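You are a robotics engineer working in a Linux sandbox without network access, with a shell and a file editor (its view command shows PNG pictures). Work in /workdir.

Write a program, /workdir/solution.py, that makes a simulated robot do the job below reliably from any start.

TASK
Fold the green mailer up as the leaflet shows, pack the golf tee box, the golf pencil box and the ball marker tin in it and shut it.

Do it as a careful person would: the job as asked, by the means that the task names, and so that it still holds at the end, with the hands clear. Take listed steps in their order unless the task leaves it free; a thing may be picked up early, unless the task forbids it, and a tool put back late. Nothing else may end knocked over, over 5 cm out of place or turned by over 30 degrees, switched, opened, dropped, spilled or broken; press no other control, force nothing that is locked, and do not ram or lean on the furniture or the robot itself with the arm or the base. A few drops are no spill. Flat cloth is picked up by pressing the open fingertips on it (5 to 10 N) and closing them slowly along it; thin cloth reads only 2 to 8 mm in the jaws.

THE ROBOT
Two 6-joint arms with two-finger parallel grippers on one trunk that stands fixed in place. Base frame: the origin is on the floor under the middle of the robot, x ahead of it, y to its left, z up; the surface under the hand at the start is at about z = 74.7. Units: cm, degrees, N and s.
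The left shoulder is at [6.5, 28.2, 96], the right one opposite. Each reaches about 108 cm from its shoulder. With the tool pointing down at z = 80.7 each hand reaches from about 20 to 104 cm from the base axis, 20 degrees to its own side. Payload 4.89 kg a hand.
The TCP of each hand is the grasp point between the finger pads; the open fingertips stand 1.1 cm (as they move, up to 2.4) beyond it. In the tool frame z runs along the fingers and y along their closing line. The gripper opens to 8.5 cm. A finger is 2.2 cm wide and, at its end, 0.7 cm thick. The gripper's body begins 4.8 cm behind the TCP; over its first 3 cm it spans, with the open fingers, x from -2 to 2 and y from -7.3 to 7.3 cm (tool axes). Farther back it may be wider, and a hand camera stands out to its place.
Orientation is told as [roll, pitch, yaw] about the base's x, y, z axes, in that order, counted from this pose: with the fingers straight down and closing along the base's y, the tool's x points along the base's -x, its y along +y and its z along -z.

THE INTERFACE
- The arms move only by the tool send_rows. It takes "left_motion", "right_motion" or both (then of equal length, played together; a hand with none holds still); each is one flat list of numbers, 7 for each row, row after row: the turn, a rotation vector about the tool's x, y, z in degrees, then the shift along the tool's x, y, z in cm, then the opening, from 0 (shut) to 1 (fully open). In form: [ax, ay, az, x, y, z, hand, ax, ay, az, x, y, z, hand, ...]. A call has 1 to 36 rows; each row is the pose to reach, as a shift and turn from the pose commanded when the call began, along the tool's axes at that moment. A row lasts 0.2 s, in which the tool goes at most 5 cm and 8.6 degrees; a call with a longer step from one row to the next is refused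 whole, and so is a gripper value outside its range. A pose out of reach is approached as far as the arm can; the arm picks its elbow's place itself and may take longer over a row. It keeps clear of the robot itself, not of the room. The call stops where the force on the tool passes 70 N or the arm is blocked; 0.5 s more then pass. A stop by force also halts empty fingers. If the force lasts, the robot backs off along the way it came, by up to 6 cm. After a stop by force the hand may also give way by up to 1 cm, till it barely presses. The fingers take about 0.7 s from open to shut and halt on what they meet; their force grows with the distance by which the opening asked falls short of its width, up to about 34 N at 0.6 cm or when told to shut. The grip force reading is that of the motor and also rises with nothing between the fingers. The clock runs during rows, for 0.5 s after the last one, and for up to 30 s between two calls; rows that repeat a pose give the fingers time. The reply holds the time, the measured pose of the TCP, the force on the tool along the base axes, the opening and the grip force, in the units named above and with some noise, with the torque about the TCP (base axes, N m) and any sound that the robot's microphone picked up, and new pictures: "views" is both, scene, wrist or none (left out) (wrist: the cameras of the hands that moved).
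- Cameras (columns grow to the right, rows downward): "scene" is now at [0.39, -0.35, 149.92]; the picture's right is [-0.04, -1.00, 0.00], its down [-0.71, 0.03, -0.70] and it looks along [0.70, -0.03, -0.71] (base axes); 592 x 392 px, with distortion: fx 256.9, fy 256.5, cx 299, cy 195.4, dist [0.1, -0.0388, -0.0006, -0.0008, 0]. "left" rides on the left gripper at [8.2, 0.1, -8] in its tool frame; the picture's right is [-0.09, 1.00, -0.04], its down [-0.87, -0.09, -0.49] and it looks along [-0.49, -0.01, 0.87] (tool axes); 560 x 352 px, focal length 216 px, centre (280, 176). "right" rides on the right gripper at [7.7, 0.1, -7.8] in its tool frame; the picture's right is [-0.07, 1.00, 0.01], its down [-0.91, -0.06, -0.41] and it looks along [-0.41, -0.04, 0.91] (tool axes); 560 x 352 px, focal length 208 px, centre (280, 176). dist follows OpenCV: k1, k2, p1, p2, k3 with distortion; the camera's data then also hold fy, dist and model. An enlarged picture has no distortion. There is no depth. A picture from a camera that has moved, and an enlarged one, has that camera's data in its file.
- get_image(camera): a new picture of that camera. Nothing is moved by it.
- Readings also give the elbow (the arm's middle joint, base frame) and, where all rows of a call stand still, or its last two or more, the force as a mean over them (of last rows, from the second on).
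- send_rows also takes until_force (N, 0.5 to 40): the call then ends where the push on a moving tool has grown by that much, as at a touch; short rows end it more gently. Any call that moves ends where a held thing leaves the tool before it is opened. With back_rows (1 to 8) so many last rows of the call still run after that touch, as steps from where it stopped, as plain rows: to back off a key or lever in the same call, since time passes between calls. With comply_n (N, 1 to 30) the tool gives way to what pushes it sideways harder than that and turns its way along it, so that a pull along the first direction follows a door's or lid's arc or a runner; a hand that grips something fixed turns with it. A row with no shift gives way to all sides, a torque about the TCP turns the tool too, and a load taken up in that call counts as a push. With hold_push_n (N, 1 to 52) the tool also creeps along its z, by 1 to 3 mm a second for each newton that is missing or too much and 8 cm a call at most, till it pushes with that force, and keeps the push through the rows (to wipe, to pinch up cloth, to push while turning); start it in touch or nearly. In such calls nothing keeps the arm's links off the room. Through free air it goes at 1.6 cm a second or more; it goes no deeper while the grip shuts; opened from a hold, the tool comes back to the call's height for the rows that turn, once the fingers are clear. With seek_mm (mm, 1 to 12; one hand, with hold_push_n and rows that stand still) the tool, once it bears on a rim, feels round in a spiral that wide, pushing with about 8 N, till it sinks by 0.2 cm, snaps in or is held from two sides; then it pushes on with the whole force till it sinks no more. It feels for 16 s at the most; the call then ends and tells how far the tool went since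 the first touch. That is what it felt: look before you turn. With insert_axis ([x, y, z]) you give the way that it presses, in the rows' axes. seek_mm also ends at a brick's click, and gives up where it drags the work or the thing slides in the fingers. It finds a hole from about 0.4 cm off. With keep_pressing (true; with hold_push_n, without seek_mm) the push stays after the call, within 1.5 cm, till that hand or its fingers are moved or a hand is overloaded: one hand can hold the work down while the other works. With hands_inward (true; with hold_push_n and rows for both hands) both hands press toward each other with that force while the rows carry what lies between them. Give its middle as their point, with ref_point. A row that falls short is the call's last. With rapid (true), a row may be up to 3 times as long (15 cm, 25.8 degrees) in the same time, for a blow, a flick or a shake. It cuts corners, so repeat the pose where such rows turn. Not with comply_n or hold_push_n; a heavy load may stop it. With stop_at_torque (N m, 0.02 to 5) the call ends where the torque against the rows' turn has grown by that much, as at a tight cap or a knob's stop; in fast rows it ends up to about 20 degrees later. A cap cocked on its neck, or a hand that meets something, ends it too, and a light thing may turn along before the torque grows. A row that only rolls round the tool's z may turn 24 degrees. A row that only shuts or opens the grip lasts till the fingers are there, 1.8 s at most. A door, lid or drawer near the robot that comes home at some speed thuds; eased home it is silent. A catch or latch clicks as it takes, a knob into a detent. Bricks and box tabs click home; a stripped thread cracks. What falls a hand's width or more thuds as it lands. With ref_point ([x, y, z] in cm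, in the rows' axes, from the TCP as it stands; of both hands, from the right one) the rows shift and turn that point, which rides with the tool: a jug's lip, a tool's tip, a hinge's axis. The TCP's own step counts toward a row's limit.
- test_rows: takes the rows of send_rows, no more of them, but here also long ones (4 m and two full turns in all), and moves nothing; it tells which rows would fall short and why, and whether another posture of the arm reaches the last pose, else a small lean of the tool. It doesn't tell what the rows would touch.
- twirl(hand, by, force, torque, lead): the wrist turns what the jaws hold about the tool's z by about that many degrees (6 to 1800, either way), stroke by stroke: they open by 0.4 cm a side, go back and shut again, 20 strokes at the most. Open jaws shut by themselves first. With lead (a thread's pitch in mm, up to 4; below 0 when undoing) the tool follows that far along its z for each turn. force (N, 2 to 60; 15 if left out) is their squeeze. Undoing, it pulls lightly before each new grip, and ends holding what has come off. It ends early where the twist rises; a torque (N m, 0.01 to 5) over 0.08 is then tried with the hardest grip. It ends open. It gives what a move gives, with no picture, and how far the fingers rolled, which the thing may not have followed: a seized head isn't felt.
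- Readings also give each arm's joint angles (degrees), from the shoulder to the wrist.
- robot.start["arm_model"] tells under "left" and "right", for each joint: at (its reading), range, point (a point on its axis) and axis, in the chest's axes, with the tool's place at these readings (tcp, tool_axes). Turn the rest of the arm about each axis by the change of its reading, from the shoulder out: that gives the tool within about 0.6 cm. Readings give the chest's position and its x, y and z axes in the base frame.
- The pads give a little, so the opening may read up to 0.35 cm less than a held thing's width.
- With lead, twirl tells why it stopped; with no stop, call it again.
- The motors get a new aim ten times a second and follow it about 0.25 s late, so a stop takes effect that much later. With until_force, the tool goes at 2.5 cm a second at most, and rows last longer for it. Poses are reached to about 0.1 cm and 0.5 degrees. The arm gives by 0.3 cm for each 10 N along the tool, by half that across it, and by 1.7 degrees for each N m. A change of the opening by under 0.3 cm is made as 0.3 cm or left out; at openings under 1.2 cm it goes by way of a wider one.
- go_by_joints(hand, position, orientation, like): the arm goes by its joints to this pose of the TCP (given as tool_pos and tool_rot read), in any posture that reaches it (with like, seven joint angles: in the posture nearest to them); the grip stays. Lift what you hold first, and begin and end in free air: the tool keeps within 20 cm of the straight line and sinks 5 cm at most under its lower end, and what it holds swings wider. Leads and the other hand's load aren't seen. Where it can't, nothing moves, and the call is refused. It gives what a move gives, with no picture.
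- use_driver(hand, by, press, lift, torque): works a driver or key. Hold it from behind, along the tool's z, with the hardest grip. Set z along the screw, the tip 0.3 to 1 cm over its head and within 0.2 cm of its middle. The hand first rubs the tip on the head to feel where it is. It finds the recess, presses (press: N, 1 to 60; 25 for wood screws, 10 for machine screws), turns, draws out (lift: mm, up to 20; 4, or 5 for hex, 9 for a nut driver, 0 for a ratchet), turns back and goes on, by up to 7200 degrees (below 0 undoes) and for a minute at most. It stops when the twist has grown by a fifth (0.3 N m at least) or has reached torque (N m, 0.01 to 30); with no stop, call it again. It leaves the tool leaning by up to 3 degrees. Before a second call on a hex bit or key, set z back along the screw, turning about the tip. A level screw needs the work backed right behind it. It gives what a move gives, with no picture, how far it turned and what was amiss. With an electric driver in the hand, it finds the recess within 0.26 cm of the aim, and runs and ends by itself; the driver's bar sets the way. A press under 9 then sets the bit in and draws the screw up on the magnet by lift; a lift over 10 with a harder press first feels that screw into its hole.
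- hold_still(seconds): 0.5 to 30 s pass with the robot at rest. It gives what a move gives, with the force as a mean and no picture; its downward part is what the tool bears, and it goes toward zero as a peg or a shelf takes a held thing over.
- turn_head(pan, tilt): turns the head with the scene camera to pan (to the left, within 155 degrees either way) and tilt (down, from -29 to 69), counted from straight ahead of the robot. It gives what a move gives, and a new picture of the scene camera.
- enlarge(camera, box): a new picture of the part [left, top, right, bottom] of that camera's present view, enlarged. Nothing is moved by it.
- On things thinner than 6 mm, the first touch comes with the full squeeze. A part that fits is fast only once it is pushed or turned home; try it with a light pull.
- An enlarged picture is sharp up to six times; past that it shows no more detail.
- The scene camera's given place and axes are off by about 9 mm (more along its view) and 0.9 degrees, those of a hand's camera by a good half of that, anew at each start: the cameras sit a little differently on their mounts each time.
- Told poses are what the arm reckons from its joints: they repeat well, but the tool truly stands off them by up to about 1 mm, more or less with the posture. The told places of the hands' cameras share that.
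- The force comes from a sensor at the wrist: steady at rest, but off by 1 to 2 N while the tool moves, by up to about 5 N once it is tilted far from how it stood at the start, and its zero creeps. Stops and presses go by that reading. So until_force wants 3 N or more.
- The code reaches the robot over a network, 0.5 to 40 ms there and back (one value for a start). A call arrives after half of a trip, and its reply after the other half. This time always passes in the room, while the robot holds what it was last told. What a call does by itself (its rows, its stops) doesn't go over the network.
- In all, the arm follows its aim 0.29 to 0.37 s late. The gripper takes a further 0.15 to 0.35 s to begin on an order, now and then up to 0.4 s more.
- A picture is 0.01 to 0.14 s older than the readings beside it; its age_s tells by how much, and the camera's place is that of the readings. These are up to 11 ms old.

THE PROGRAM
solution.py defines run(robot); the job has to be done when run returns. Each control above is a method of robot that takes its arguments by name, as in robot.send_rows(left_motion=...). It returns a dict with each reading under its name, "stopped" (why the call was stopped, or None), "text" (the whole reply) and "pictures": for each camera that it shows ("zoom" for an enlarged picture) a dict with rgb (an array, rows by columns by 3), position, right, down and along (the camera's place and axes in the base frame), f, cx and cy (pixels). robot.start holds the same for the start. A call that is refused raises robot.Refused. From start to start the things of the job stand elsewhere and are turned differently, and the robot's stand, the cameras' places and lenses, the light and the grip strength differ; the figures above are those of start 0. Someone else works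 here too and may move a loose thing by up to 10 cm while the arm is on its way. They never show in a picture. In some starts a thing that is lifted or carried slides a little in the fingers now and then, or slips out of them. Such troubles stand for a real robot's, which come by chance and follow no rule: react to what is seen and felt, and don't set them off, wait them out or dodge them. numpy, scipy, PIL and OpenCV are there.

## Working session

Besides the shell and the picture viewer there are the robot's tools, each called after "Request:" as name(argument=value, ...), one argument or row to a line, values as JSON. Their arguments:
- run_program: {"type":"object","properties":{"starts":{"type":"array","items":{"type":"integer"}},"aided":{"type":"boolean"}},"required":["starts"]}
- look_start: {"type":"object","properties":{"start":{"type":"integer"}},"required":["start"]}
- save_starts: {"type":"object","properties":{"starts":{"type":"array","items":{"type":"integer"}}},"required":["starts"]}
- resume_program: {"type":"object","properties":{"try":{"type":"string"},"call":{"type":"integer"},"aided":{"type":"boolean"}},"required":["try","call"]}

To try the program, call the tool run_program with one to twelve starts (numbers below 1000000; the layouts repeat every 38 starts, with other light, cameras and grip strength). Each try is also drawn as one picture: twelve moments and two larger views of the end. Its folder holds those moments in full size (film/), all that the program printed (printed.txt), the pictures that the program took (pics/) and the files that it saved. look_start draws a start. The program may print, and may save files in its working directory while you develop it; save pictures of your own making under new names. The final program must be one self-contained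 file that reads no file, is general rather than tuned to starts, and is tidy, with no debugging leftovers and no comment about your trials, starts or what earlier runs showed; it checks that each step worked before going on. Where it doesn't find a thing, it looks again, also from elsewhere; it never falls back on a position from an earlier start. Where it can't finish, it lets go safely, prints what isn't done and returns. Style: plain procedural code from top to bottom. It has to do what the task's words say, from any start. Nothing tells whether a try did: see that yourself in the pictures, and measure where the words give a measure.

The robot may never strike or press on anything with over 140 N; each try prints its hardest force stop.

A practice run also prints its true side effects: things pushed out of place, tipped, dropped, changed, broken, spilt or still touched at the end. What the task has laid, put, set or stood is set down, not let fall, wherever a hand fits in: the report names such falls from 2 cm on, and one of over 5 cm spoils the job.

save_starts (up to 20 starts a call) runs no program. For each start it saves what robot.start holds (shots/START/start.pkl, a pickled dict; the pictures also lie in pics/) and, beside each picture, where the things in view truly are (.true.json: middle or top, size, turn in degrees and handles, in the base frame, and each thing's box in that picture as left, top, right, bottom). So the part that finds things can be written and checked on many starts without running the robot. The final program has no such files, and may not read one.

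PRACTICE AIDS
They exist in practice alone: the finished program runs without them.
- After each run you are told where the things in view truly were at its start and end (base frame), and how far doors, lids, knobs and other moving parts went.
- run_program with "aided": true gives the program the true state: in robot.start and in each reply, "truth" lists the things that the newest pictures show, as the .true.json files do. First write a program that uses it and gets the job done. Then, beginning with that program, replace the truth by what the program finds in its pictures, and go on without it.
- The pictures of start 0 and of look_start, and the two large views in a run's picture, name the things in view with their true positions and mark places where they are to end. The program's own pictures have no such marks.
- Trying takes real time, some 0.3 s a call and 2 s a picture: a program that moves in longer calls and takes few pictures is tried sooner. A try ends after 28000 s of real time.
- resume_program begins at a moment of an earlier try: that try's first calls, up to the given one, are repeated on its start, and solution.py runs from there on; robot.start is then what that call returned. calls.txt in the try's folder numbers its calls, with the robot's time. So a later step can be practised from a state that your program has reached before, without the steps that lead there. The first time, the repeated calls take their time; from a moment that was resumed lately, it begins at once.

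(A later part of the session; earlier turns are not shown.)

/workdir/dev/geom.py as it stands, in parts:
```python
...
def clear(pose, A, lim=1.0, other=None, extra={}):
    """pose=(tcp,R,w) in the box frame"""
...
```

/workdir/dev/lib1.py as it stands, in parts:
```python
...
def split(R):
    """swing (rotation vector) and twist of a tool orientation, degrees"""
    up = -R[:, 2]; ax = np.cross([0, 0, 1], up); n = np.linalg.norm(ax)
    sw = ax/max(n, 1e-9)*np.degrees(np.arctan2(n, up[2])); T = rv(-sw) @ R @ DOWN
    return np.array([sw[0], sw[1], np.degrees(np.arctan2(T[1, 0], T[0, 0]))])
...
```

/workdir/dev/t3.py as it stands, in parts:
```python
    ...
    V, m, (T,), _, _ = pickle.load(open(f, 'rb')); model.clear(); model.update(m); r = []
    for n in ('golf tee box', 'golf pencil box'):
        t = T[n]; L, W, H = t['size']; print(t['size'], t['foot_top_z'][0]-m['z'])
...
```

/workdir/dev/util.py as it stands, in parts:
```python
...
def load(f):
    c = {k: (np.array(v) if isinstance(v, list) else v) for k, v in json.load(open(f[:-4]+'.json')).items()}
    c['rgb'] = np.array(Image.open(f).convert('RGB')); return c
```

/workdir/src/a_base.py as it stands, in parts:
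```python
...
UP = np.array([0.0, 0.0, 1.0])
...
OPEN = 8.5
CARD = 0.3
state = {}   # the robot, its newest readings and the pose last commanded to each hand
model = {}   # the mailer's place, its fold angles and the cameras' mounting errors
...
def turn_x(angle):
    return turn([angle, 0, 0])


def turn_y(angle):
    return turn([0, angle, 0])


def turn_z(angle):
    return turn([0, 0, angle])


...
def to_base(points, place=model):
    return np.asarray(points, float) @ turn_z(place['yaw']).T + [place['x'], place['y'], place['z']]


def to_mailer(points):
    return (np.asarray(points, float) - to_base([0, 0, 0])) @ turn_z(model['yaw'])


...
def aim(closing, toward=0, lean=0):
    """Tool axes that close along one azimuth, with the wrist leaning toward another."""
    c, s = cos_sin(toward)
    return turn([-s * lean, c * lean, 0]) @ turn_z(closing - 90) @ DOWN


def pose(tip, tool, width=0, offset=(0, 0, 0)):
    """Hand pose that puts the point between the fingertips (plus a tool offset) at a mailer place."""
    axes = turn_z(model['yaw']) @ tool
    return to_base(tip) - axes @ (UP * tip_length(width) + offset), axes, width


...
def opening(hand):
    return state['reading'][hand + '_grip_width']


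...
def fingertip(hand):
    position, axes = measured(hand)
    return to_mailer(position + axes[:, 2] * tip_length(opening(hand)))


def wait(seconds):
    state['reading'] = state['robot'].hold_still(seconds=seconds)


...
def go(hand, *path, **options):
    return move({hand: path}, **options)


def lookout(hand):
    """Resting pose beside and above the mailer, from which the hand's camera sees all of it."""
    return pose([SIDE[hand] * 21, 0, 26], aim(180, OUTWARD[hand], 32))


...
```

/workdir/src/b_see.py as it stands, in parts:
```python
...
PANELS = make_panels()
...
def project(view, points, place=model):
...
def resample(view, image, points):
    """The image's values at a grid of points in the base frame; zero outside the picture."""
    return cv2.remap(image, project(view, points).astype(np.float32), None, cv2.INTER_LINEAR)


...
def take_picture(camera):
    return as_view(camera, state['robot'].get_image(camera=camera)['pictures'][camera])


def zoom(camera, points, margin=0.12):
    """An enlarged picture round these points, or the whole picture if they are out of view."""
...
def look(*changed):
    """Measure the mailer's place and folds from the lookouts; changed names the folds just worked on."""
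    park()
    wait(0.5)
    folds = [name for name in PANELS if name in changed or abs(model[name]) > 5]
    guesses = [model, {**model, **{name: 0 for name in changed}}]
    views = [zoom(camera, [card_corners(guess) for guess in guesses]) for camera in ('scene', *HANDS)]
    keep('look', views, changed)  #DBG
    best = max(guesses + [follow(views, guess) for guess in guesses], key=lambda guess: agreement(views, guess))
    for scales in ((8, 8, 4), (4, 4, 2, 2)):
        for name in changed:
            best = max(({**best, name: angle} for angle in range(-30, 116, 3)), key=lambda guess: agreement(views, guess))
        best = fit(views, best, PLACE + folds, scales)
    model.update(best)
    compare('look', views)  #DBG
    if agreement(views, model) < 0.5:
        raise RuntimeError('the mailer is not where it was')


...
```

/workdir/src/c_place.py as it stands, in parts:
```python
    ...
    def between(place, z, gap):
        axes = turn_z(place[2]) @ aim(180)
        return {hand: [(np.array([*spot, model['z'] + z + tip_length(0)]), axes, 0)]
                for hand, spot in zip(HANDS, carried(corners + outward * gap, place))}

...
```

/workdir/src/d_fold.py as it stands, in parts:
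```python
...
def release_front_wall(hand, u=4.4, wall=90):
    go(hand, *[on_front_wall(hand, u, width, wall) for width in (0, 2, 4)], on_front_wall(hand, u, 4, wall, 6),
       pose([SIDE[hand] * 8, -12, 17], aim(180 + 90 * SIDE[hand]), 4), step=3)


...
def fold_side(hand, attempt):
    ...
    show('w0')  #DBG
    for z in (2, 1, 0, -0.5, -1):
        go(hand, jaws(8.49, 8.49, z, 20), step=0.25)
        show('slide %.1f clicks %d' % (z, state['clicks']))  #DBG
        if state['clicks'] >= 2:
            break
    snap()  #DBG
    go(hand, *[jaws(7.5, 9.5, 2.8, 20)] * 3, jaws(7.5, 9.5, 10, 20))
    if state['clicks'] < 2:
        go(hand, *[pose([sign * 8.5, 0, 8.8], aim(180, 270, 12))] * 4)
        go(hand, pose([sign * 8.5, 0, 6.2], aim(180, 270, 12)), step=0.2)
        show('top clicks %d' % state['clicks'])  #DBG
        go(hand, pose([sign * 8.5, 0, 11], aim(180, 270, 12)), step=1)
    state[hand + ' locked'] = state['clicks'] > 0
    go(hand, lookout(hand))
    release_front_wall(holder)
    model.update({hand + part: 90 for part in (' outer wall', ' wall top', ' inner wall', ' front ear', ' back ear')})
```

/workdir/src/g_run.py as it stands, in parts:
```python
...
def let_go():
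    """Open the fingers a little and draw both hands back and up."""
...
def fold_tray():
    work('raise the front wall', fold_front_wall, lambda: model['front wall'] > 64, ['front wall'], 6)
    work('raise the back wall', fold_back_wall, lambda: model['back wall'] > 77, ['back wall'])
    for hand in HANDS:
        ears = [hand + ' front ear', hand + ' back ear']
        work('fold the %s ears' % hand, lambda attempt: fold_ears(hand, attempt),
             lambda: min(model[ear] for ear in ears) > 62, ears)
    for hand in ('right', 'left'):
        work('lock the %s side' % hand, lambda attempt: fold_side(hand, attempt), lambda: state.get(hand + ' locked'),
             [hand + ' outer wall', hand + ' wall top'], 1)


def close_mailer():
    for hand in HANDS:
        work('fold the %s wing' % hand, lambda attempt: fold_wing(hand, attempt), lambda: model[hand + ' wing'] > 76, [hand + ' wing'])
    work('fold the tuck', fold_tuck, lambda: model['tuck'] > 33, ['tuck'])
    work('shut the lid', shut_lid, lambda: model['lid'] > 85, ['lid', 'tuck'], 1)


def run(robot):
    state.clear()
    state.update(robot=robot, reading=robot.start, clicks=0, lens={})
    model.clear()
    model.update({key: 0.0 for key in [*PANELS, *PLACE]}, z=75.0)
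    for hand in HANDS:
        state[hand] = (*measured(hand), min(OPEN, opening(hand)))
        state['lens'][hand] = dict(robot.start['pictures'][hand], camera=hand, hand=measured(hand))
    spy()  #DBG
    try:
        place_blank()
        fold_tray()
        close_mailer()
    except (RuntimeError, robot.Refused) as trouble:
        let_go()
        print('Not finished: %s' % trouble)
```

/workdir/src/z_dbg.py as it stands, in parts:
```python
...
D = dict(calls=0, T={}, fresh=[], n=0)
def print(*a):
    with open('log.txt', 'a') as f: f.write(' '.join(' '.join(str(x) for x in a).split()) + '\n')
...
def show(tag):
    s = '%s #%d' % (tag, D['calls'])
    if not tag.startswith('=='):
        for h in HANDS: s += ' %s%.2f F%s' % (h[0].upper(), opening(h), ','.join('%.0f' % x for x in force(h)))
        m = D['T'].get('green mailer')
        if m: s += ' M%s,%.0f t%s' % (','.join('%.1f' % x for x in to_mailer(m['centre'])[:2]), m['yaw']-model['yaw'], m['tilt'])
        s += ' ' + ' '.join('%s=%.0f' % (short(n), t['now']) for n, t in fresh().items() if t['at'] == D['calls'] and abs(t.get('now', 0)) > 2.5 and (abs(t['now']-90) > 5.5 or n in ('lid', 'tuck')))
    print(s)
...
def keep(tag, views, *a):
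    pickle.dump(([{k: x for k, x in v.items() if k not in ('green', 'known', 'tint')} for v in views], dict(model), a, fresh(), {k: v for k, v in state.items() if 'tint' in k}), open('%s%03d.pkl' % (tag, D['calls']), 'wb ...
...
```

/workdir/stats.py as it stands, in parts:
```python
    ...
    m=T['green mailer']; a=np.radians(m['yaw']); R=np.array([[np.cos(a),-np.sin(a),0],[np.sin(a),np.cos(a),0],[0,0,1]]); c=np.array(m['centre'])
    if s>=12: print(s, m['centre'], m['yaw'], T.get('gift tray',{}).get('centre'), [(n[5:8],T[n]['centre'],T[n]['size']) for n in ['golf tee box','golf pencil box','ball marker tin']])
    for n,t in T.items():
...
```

View /workdir/pics/s.png

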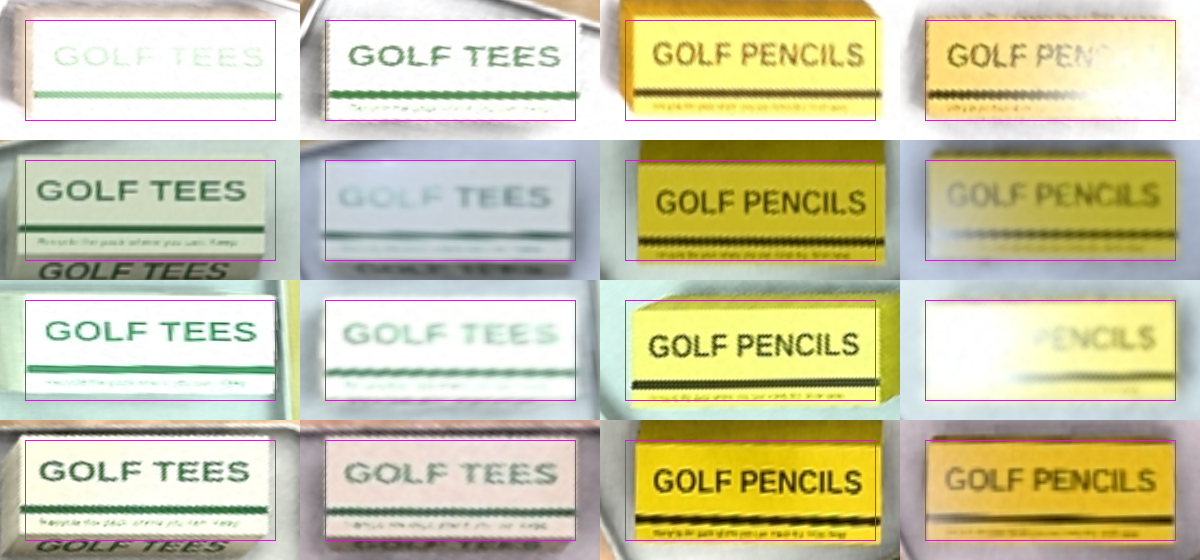

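```bash
cd /workdir/src; cat > e_pack.py <<'EOF'

# ---------------------------------------------------------------- finding the golf things

TIN, TEES, PENCILS = 'ball marker tin', 'golf tee box', 'golf pencil box'
SIZES = {TIN: (5.0, 5.0, 1.7), TEES: (8.7, 4.6, 1.8), PENCILS: (9.4, 3.4, 1.6)}
WORDS = {TEES: (('GOLF', 0.08, 0.49), ('TEES', 0.535, 0.92)), PENCILS: (('GOLF', 0.08, 0.39), ('PENCILS', 0.425, 0.92))}
TRAY_FLOOR = 0.5


def top_face(name):
    """The marks on a thing's top: the words and stripe of a box, the blue disc of the tin with its surround."""
    face = np.zeros((200, 200), np.uint8)
    if name == TIN:
        return cv2.circle(face, (100, 100), 80, 255, -1)
    face[144:158] = 255
    for word, start, end in WORDS[name]:
        ink = cv2.putText(np.zeros((80, 400), np.uint8), word, (5, 60), cv2.FONT_HERSHEY_SIMPLEX, 2, 255, 7)
        left, top, width, height = cv2.boundingRect(ink)
        area = face[47:93, int(200 * start):int(200 * end)]
        area[:] = cv2.resize(ink[top:top + height, left:left + width], area.shape[::-1], interpolation=cv2.INTER_AREA)
    return face


def marks(name, view, grid, cell):
    """The same kind of marks as the picture shows them on a level grid."""
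    red, green, blue = cv2.split(cv2.GaussianBlur(resample(view, view['rgb'], grid).astype(np.float32), (3, 3), 0))
    if name == TIN:
        return np.clip((blue - np.maximum(red, 0.8 * green)) / (blue + red + 30), 0.1, 0.3)
    window = np.ones((int(0.7 / cell) | 1,) * 2)
    paper, paper_blue = (cv2.morphologyEx(channel, cv2.MORPH_CLOSE, window) for channel in (red, blue))
    yellow = (paper - paper_blue) / (paper + paper_blue + 10)
    return np.minimum((paper - red) / (paper + 20), 0.3) * (yellow > 0.08 if name == PENCILS else yellow < 0.35)


def match(name, view, middle, reach, yaws, scales, cell):
    """The best place for a thing's top within reach of middle, over these turns and sizes."""
    half = reach + 0.7 * SIZES[name][0]
    down, along = np.mgrid[-half:half:cell, -half:half:cell]
    grain = 0.012 * (np.indices(down.shape).sum(0) % 2).astype(np.float32)
    size = np.array(SIZES[name][:2]) * (1.25 if name == TIN else 1) / cell
    faces = [cv2.GaussianBlur(cv2.resize(top_face(name), tuple(np.round(size * scale).astype(int)),
                                         interpolation=cv2.INTER_AREA).astype(np.float32), (0, 0), 1.3) for scale in scales]
    best = {'score': -1}
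    for yaw in yaws:
        grid = middle + np.dstack([along, -down, 0 * down]) @ turn_z(yaw).T
        seen = cv2.GaussianBlur(marks(name, view, grid, cell), (0, 0), 1) + grain
        for face in faces:
            _, score, _, (column, row) = cv2.minMaxLoc(cv2.matchTemplate(seen, face, cv2.TM_CCOEFF_NORMED))
            if score > best['score']:
                top = (grid[row, column] + grid[row + face.shape[0] - 1, column + face.shape[1] - 1]) / 2
                length, width = SIZES[name][:2] * np.divide(face.shape[::-1], size)
                best = dict(score=score, top=top, yaw=yaw, length=length, width=width)
    return best


def spot(name, view, middle, reach):
    """Search a picture for a thing whose top lies at the height of middle, roughly and then closely."""
    steps = np.arange(0.9, 1.11, 0.02)
    if name == TIN:
        rough = match(name, view, middle - UP * 0.7, reach, [0], [1.05], 0.16)
        found = match(name, view, rough['top'], 1, [0], steps + 0.05, 0.07)
        return dict(found, top=found['top'] + UP * 0.7)
    rough = match(name, view, middle, reach, range(0, 360, 6), [0.96, 1.04], 0.16)
    return match(name, view, rough['top'], 0.5, rough['yaw'] + np.arange(-4.5, 5, 1.5),
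                 [(a, b) for a in steps for b in (0.94, 1, 1.06)], 0.07)


def look_inside():
    go('right', pose([0, 0, 16], aim(180, 270, 4), OPEN), pose([0, 0, 13], aim(180, 270, 4), OPEN))
    wait(0.5)
    view = zoom('right', to_base([(u, v, 2) for u in (-8, 8) for v in (-5.5, 5.5)]))
    keep('inside', [view], dict(D['T']))  #DBG
    return view


def find_thing(name):
    """Look over the table right of the mailer, then round it, then into it."""
    for x, y, reach in ((62, -17, 32), (42, -15, 20), (78, -15, 20), (model['x'], model['y'], 30), (62, -45, 30)):
        middle = np.array([x, y, model['z'] + TRAY_FLOOR + SIZES[name][2]])
        area = middle + reach * np.array([(1, 0, 0), (-1, 0, 0), (0, 1, 0), (0, -1, 0)])
        for camera in ('scene', 'right'):
            view = zoom(camera, area, 0.05)
            found = spot(name, view, middle, reach)
            told(name, camera, found, view)  #DBG
            if found['score'] > (0.75 if name == TIN else 0.55):
                return found
    found = spot(name, look_inside(), to_base([0, 0, CARD + SIZES[name][2]]), 6)
    if found['score'] < 0.5:
        raise RuntimeError('the %s was not found' % name)
    return found


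# ---------------------------------------------------------------- packing

GRIP_LEAN = 12   # keeps the hand clear of the upright lid


def pick_up(name, found, attempt):
    """Take a thing across its width, after a last look from close by; returns its measured size."""
    def over(z, width):
        heading = (found['yaw'] - model['yaw']) % 180 + 180
        tip = to_mailer(found['top']) + UP * z + turn_z(heading) @ [1.0 * (name == PENCILS), 0, 0]
        return pose(tip, aim(heading - 90, heading, GRIP_LEAN), width)

    if name == TIN:
        others = [find_thing(other)['top'] - found['top'] for other in (TEES, PENCILS)]
        nearest = min(others, key=np.linalg.norm)
        found['yaw'] = np.degrees(np.arctan2(nearest[1], nearest[0])) + 30 * attempt
    for height, reach in ((14, 12), (4, 3), (4, 3)):
        before = found
        go('right', over(height, OPEN))
        wait(0.5)
        view = zoom('right', before['top'] + (reach + 5) * np.array([(1, 0, 0), (-1, 0, 0), (0, 1, 0), (0, -1, 0)]), 0)
        found = spot(name, view, before['top'], reach)
        told(name, 'close', found, view)  #DBG
        if found['score'] < 0.45:
            raise RuntimeError('the %s is no longer there' % name)
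        if name == TIN:
            found['yaw'] = before['yaw']
        if height < 10 and np.linalg.norm(found['top'] - before['top']) < 1:
            break
    width, depth = found['width'] + 1.3, 0.5 - SIZES[name][2]
    go('right', *[over(1.5, width)] * 4)
    go('right', over(depth, width), step=0.4, until_force=5)
    reached = fingertip('right')[2] - to_mailer(found['top'])[2]
    if reached > -0.5:
        raise RuntimeError('the fingers did not get down beside the %s' % name)
    go('right', *[over(reached, w) for w in (width - 0.5, width - 1, width - 1.5, width - 2, 0, 0)])
    found['width'] = opening('right')
    show('gripped %.2f' % reached)  #DBG
    go('right', over(3, 0), step=1)
    if abs(opening('right') - SIZES[name][1]) > 0.8:
        raise RuntimeError('the %s is not in the fingers' % name)
    return dict(found, depth=-reached)


def stow(name, held):
    """Set the thing down in the mailer. The tin is pushed to the right, the tees to the left, and the pencils go between."""
    def at(u, v, z, width=0, roll=0, finger=0):
        tool = turn_x(GRIP_LEAN) @ turn_y(roll) @ aim(180)
        return pose([u, v, z], tool, width, (0, -finger * width / 2, 0))

    def check_grip():
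        if opening('right') < held['width'] - 0.6:
            raise RuntimeError('the %s slipped out of the fingers' % name)

    side = {TIN: 1, TEES: -1, PENCILS: 0}[name]
    u = side * 1.1 or (state[TEES] - state[TIN]) / 2 + 0.3
    middle = 2.2 if name == TIN else 0.2
    v = middle - 1.0 * (name == PENCILS)
    floor = CARD + SIZES[name][2] - held['depth']
    start = fingertip('right')
    if start[0] > 10:
        go('right', (state['right'][0] + UP * (10 - start[2]), *state['right'][1:]), at(max(17, start[0] - 10), v - 1, 10), step=2)
    check_grip()
    for _ in range(3):
        go('right', at(u, v, 10), step=2)
        check_grip()
        expected = to_base([u, middle, 10 + held['depth']])
        view = take_picture('right')
        found = spot(name, view, expected, 2)
        told(name, 'held', found, view)  #DBG
        if found['score'] > 0.45:
            v = np.clip(v + middle - to_mailer(found['top'])[1], -1.8, 2.3)
        go('right', at(u, v, 9.5))
        go('right', at(u, v, floor - 0.4), step=0.4, until_force=4)
        check_grip()
        z = fingertip('right')[2]
        show('down %.2f/%.2f u %.2f v %.2f' % (z, floor, u, v))  #DBG
        if z < floor + 0.9:
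            break
    if z > floor + 2.5:
        raise RuntimeError('the %s does not go into the mailer' % name)
    width = held['width'] + 0.5
    go('right', *[at(u + 0.12 * (side == 0), v, z, width)] * 4)
    if side:
        edges = np.linspace(u - side * width / 2, side * (7.35 - held['width']), 8)
        go('right', *[at(edge, v, CARD + 0.65, w, -side * np.degrees(np.arcsin(1.65 / w)), -side)
                      for edge, w in zip(edges, np.linspace(width, 3.4, 8))], step=0.4, spin=4)
        show('pushed')  #DBG
        go('right', at(0, v, 4, 3.4, -side * 10), step=1)
        u, width = 0, 3.4
    go('right', at(u, v, 4, width), at(u, v, 12, width), step=1.5)
    state[name] = held['width']


def pack(name):
    for attempt in range(6):
        show('== pack %s %d' % (name, attempt))  #DBG
        try:
            stow(name, pick_up(name, find_thing(name), attempt))
            view = look_inside()
            found = spot(name, view, to_base([0, 0, CARD + SIZES[name][2]]), 6)
            told(name, 'inside', found, view)  #DBG
            packed = found['score'] > 0.45
        except RuntimeError as trouble:
            print('pack the %s: %s' % (name, trouble))
            let_go()
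            packed = False
        look()
        if packed:
            return
    raise RuntimeError('could not pack the ' + name)

EOF
cat >> z_dbg.py <<'EOF'
def told(name, tag, f, view):
    t = D['T'].get(name); s = ' %s #%d %.2f at %s %.0f LW %.1f,%.1f' % (tag, D['calls'], f['score'], to_mailer(f['top'])[:2], (f['yaw']-model['yaw']) % 180, f['length'], f['width'])
    if t: s += ' err %s %.0f true %s age %d' % (to_mailer([*t['centre'][:2], t['foot_top_z'][1]])-to_mailer(f['top']), (t['yaw']-f['yaw']+90) % 180-90 if name != TIN else 0, t['size'][:2], D['calls']-t['at']) + (' tilt %s' % t['tilt'] if t['tilt'] else '')
    print(s); im = view['rgb'].copy()
    q = f['top'] + np.array([(-1, -1, 0), (1, -1, 0), (1, 1, 0), (-1, 1, 0)])*[f['length']/2, f['width']/2, 0] @ turn_z(f['yaw']).T
    cv2.polylines(im, [project(view, q).astype('i4')], True, (255, 0, 255)); cv2.imwrite('it%03d.jpg' % D['calls'], im[..., ::-1]); keep('it', [view], name, t, f)
EOF
python3 - <<'EOF'
s = open('g_run.py').read()
s = s.replace("        close_mailer()\n    except", "        for name in (TIN, TEES, PENCILS):\n            pack(name)\n        close_mailer()\n    except")
s = s.replace("""lambda: state.get(hand + ' locked'),
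             [hand + ' outer wall', hand + ' wall top'], 1)""", "lambda: hand + ' inner wall' in state['locked'], (), 1)")
s = s.replace("clicks=0, lens={}", "clicks=0, lens={}, locked={}")
open('g_run.py', 'w').write(s)
s = open('b_see.py').read()
s = s.replace("folds = [name for name in PANELS if name in changed or abs(model[name]) > 5]", "folds = [name for name, (parent, *_) in PANELS.items()\n             if name not in state['locked'] and (name in changed or max(abs(model[name]), abs(model.get(parent, 0))) > 5)]")
open('b_see.py', 'w').write(s)
s = open('d_fold.py').read()
a = s.index("    if state['clicks'] < 2:\n        go(hand, *[pose")
s = s[:a] + '''    go(hand, *[pose([sign * 8.3, 0, 8.8], aim(180, 270, 12))] * 4)
    go(hand, pose([sign * 8.3, 0, 6.6], aim(180, 270, 12)), step=0.2)
    show('top clicks %d' % state['clicks'])  #DBG
    go(hand, pose([sign * 8.3, 0, 11], aim(180, 270, 12)), step=1)
    go(hand, lookout(hand))
    release_front_wall(holder)
    if state['clicks']:
        state['locked'].update({'front wall': 89.3, 'back wall': 90, hand + ' wall top': 84, hand + ' inner wall': 95},
                               **{hand + part: 89.6 for part in (' outer wall', ' front ear', ' back ear')})
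        model.update(state['locked'])

'''
open('d_fold.py', 'w').write(s)
EOF
cd ../dev; cat > t4.py <<'EOF'
import pickle, glob, time, geom
for f in 'a_base', 'b_see', 'e_pack': exec(open('../src/%s.py' % f).read())
for f in sorted(glob.glob('/workdir/runs/031*/items*.pkl')):
    V, m, (T,), _, _ = pickle.load(open(f, 'rb')); model.clear(); model.update(m); t0 = time.time()
    for n in SIZES:
        t = T[n]; s = n[-7:]
        for v in V[1:]:
            r = spot(n, v, np.array([*T[PENCILS]['centre'][:2], m['z']+.5+SIZES[n][2]]), 15)
            s += ' | %.2f %s %.0f %.1f %.1f' % (r['score'], np.round(r['top'][:2]-t['centre'][:2], 1), (r['yaw']-t['yaw']+180) % 360-180, r['length']-t['size'][0], r['width']-t['size'][1])
        print(s)
print(time.time()-t0)
model.update(x=0, y=0, z=0, yaw=0)
TRAY = dict(front=90, back=90, **{n+k: 90 for n in 'LR' for k in ('fe', 'be', 'out', 'top', 'in')})
def at(u, v, z, width=0, roll=0, finger=0): return pose([u, v, z], turn_x(GRIP_LEAN) @ turn_y(roll) @ aim(180), width, (0, -finger * width / 2, 0))
for side, W, v in ((1, 5.3, 2.2), (-1, 4.9, .2)):
    print('down', geom.clear(at(side*1.1, v, .8, W+.5), TRAY, .6))
    for e, w in zip(np.linspace(side*(1.1-W/2-.25), side*(7.35-W), 4), np.linspace(W+.5, 3.4, 4)): print('%.1f' % e, geom.clear(at(e, v, .95, w, -side*np.degrees(np.arcsin(1.65/w)), -side), TRAY, .6))
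print(geom.clear(at(0, -1.8, .8, 4), TRAY, .6), '|', geom.clear(pose([0, 0, 13], aim(180, 270, 4), OPEN), TRAY, 2))
EOF
python3 t4.py
```

```text
ker tin | 0.82 [0.1 0.3] -31 0.5 0.5 | 0.83 [ 0.1 -0. ] -31 0.2 0.2
tee box | 0.78 [0.3 0.1] -1 0.0 -0.3 | 0.93 [0.2 0. ] -1 0.0 -0.3
cil box | 0.92 [0.2 0.2] 0 -0.1 -0.1 | 0.50 [10.9  5.9] 70 0.3 0.3
ker tin | 0.80 [0.3 0.4] 40 0.5 0.5 | 0.91 [-0.1  0.1] 40 0.2 0.2
tee box | 0.92 [0.2 0.3] 0 -0.1 -0.3 | 0.75 [-2.5 -0.1] -180 -1.1 0.0
cil box | 0.93 [0.3 0.4] 0 -0.1 -0.0 | 0.83 [0.1 0.2] 0 -0.1 -0.2
ker tin | 0.83 [0.  0.4] -180 1.1 1.1 | 0.88 [ 0.1 -0.1] -180 0.3 0.3
tee box | 0.93 [0.  0.2] 0 -0.1 -0.3 | 0.86 [0.1 0.1] 0 0.1 0.0
cil box | 0.95 [0.1 0.4] 0 -0.1 -0.2 | 0.49 [0.6 1.8] -180 -0.8 0.0
ker tin | 0.83 [0.2 0.4] 78 0.5 0.5 | 0.89 [0.1 0. ] 78 0.1 0.1
tee box | 0.93 [0.1 0.2] 0 -0.0 -0.2 | 0.81 [1.4 0.7] -180 -0.0 -0.2
cil box | 0.91 [0.2 0.4] -1 -0.2 -0.2 | 0.92 [0.2 0. ] -1 -0.2 -0.2
4.577922582626343
down base:pad 0.3; lid:sbox 0.3; Rtop:coup 0.4; Rin:coup 0.4
-1.8 base:pad 0.3; lid:sbox 0.3; Ltop:coup 0.1; Lin:coup 0.1
-0.5 base:pad 0.2; lid:sbox 0.3; Ltop:coup 0.4; Lin:coup 0.4
0.8 base:pad 0.2; lid:sbox 0.2; Ltop:coup 0.3; Lin:coup 0.3
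2.0 base:pad 0.1; lid:sbox 0.1; Ltop:coup 0.5; Lin:driv 0.5
down base:pad 0.3; Ltop:coup 0.5; Lin:coup 0.5
1.6 base:pad 0.2; Rout:coup 0.5; Rtop:coup -0.1; Rin:coup -0.1
0.3 base:pad 0.2; Rtop:coup 0.3; Rin:coup 0.3
-1.1 base:pad 0.2; Rtop:coup 0.4; Rin:coup 0.4
-2.4 base:pad 0.1
base:pad 0.3; front:palm 0.3 | tuck:sbox 0.9
```

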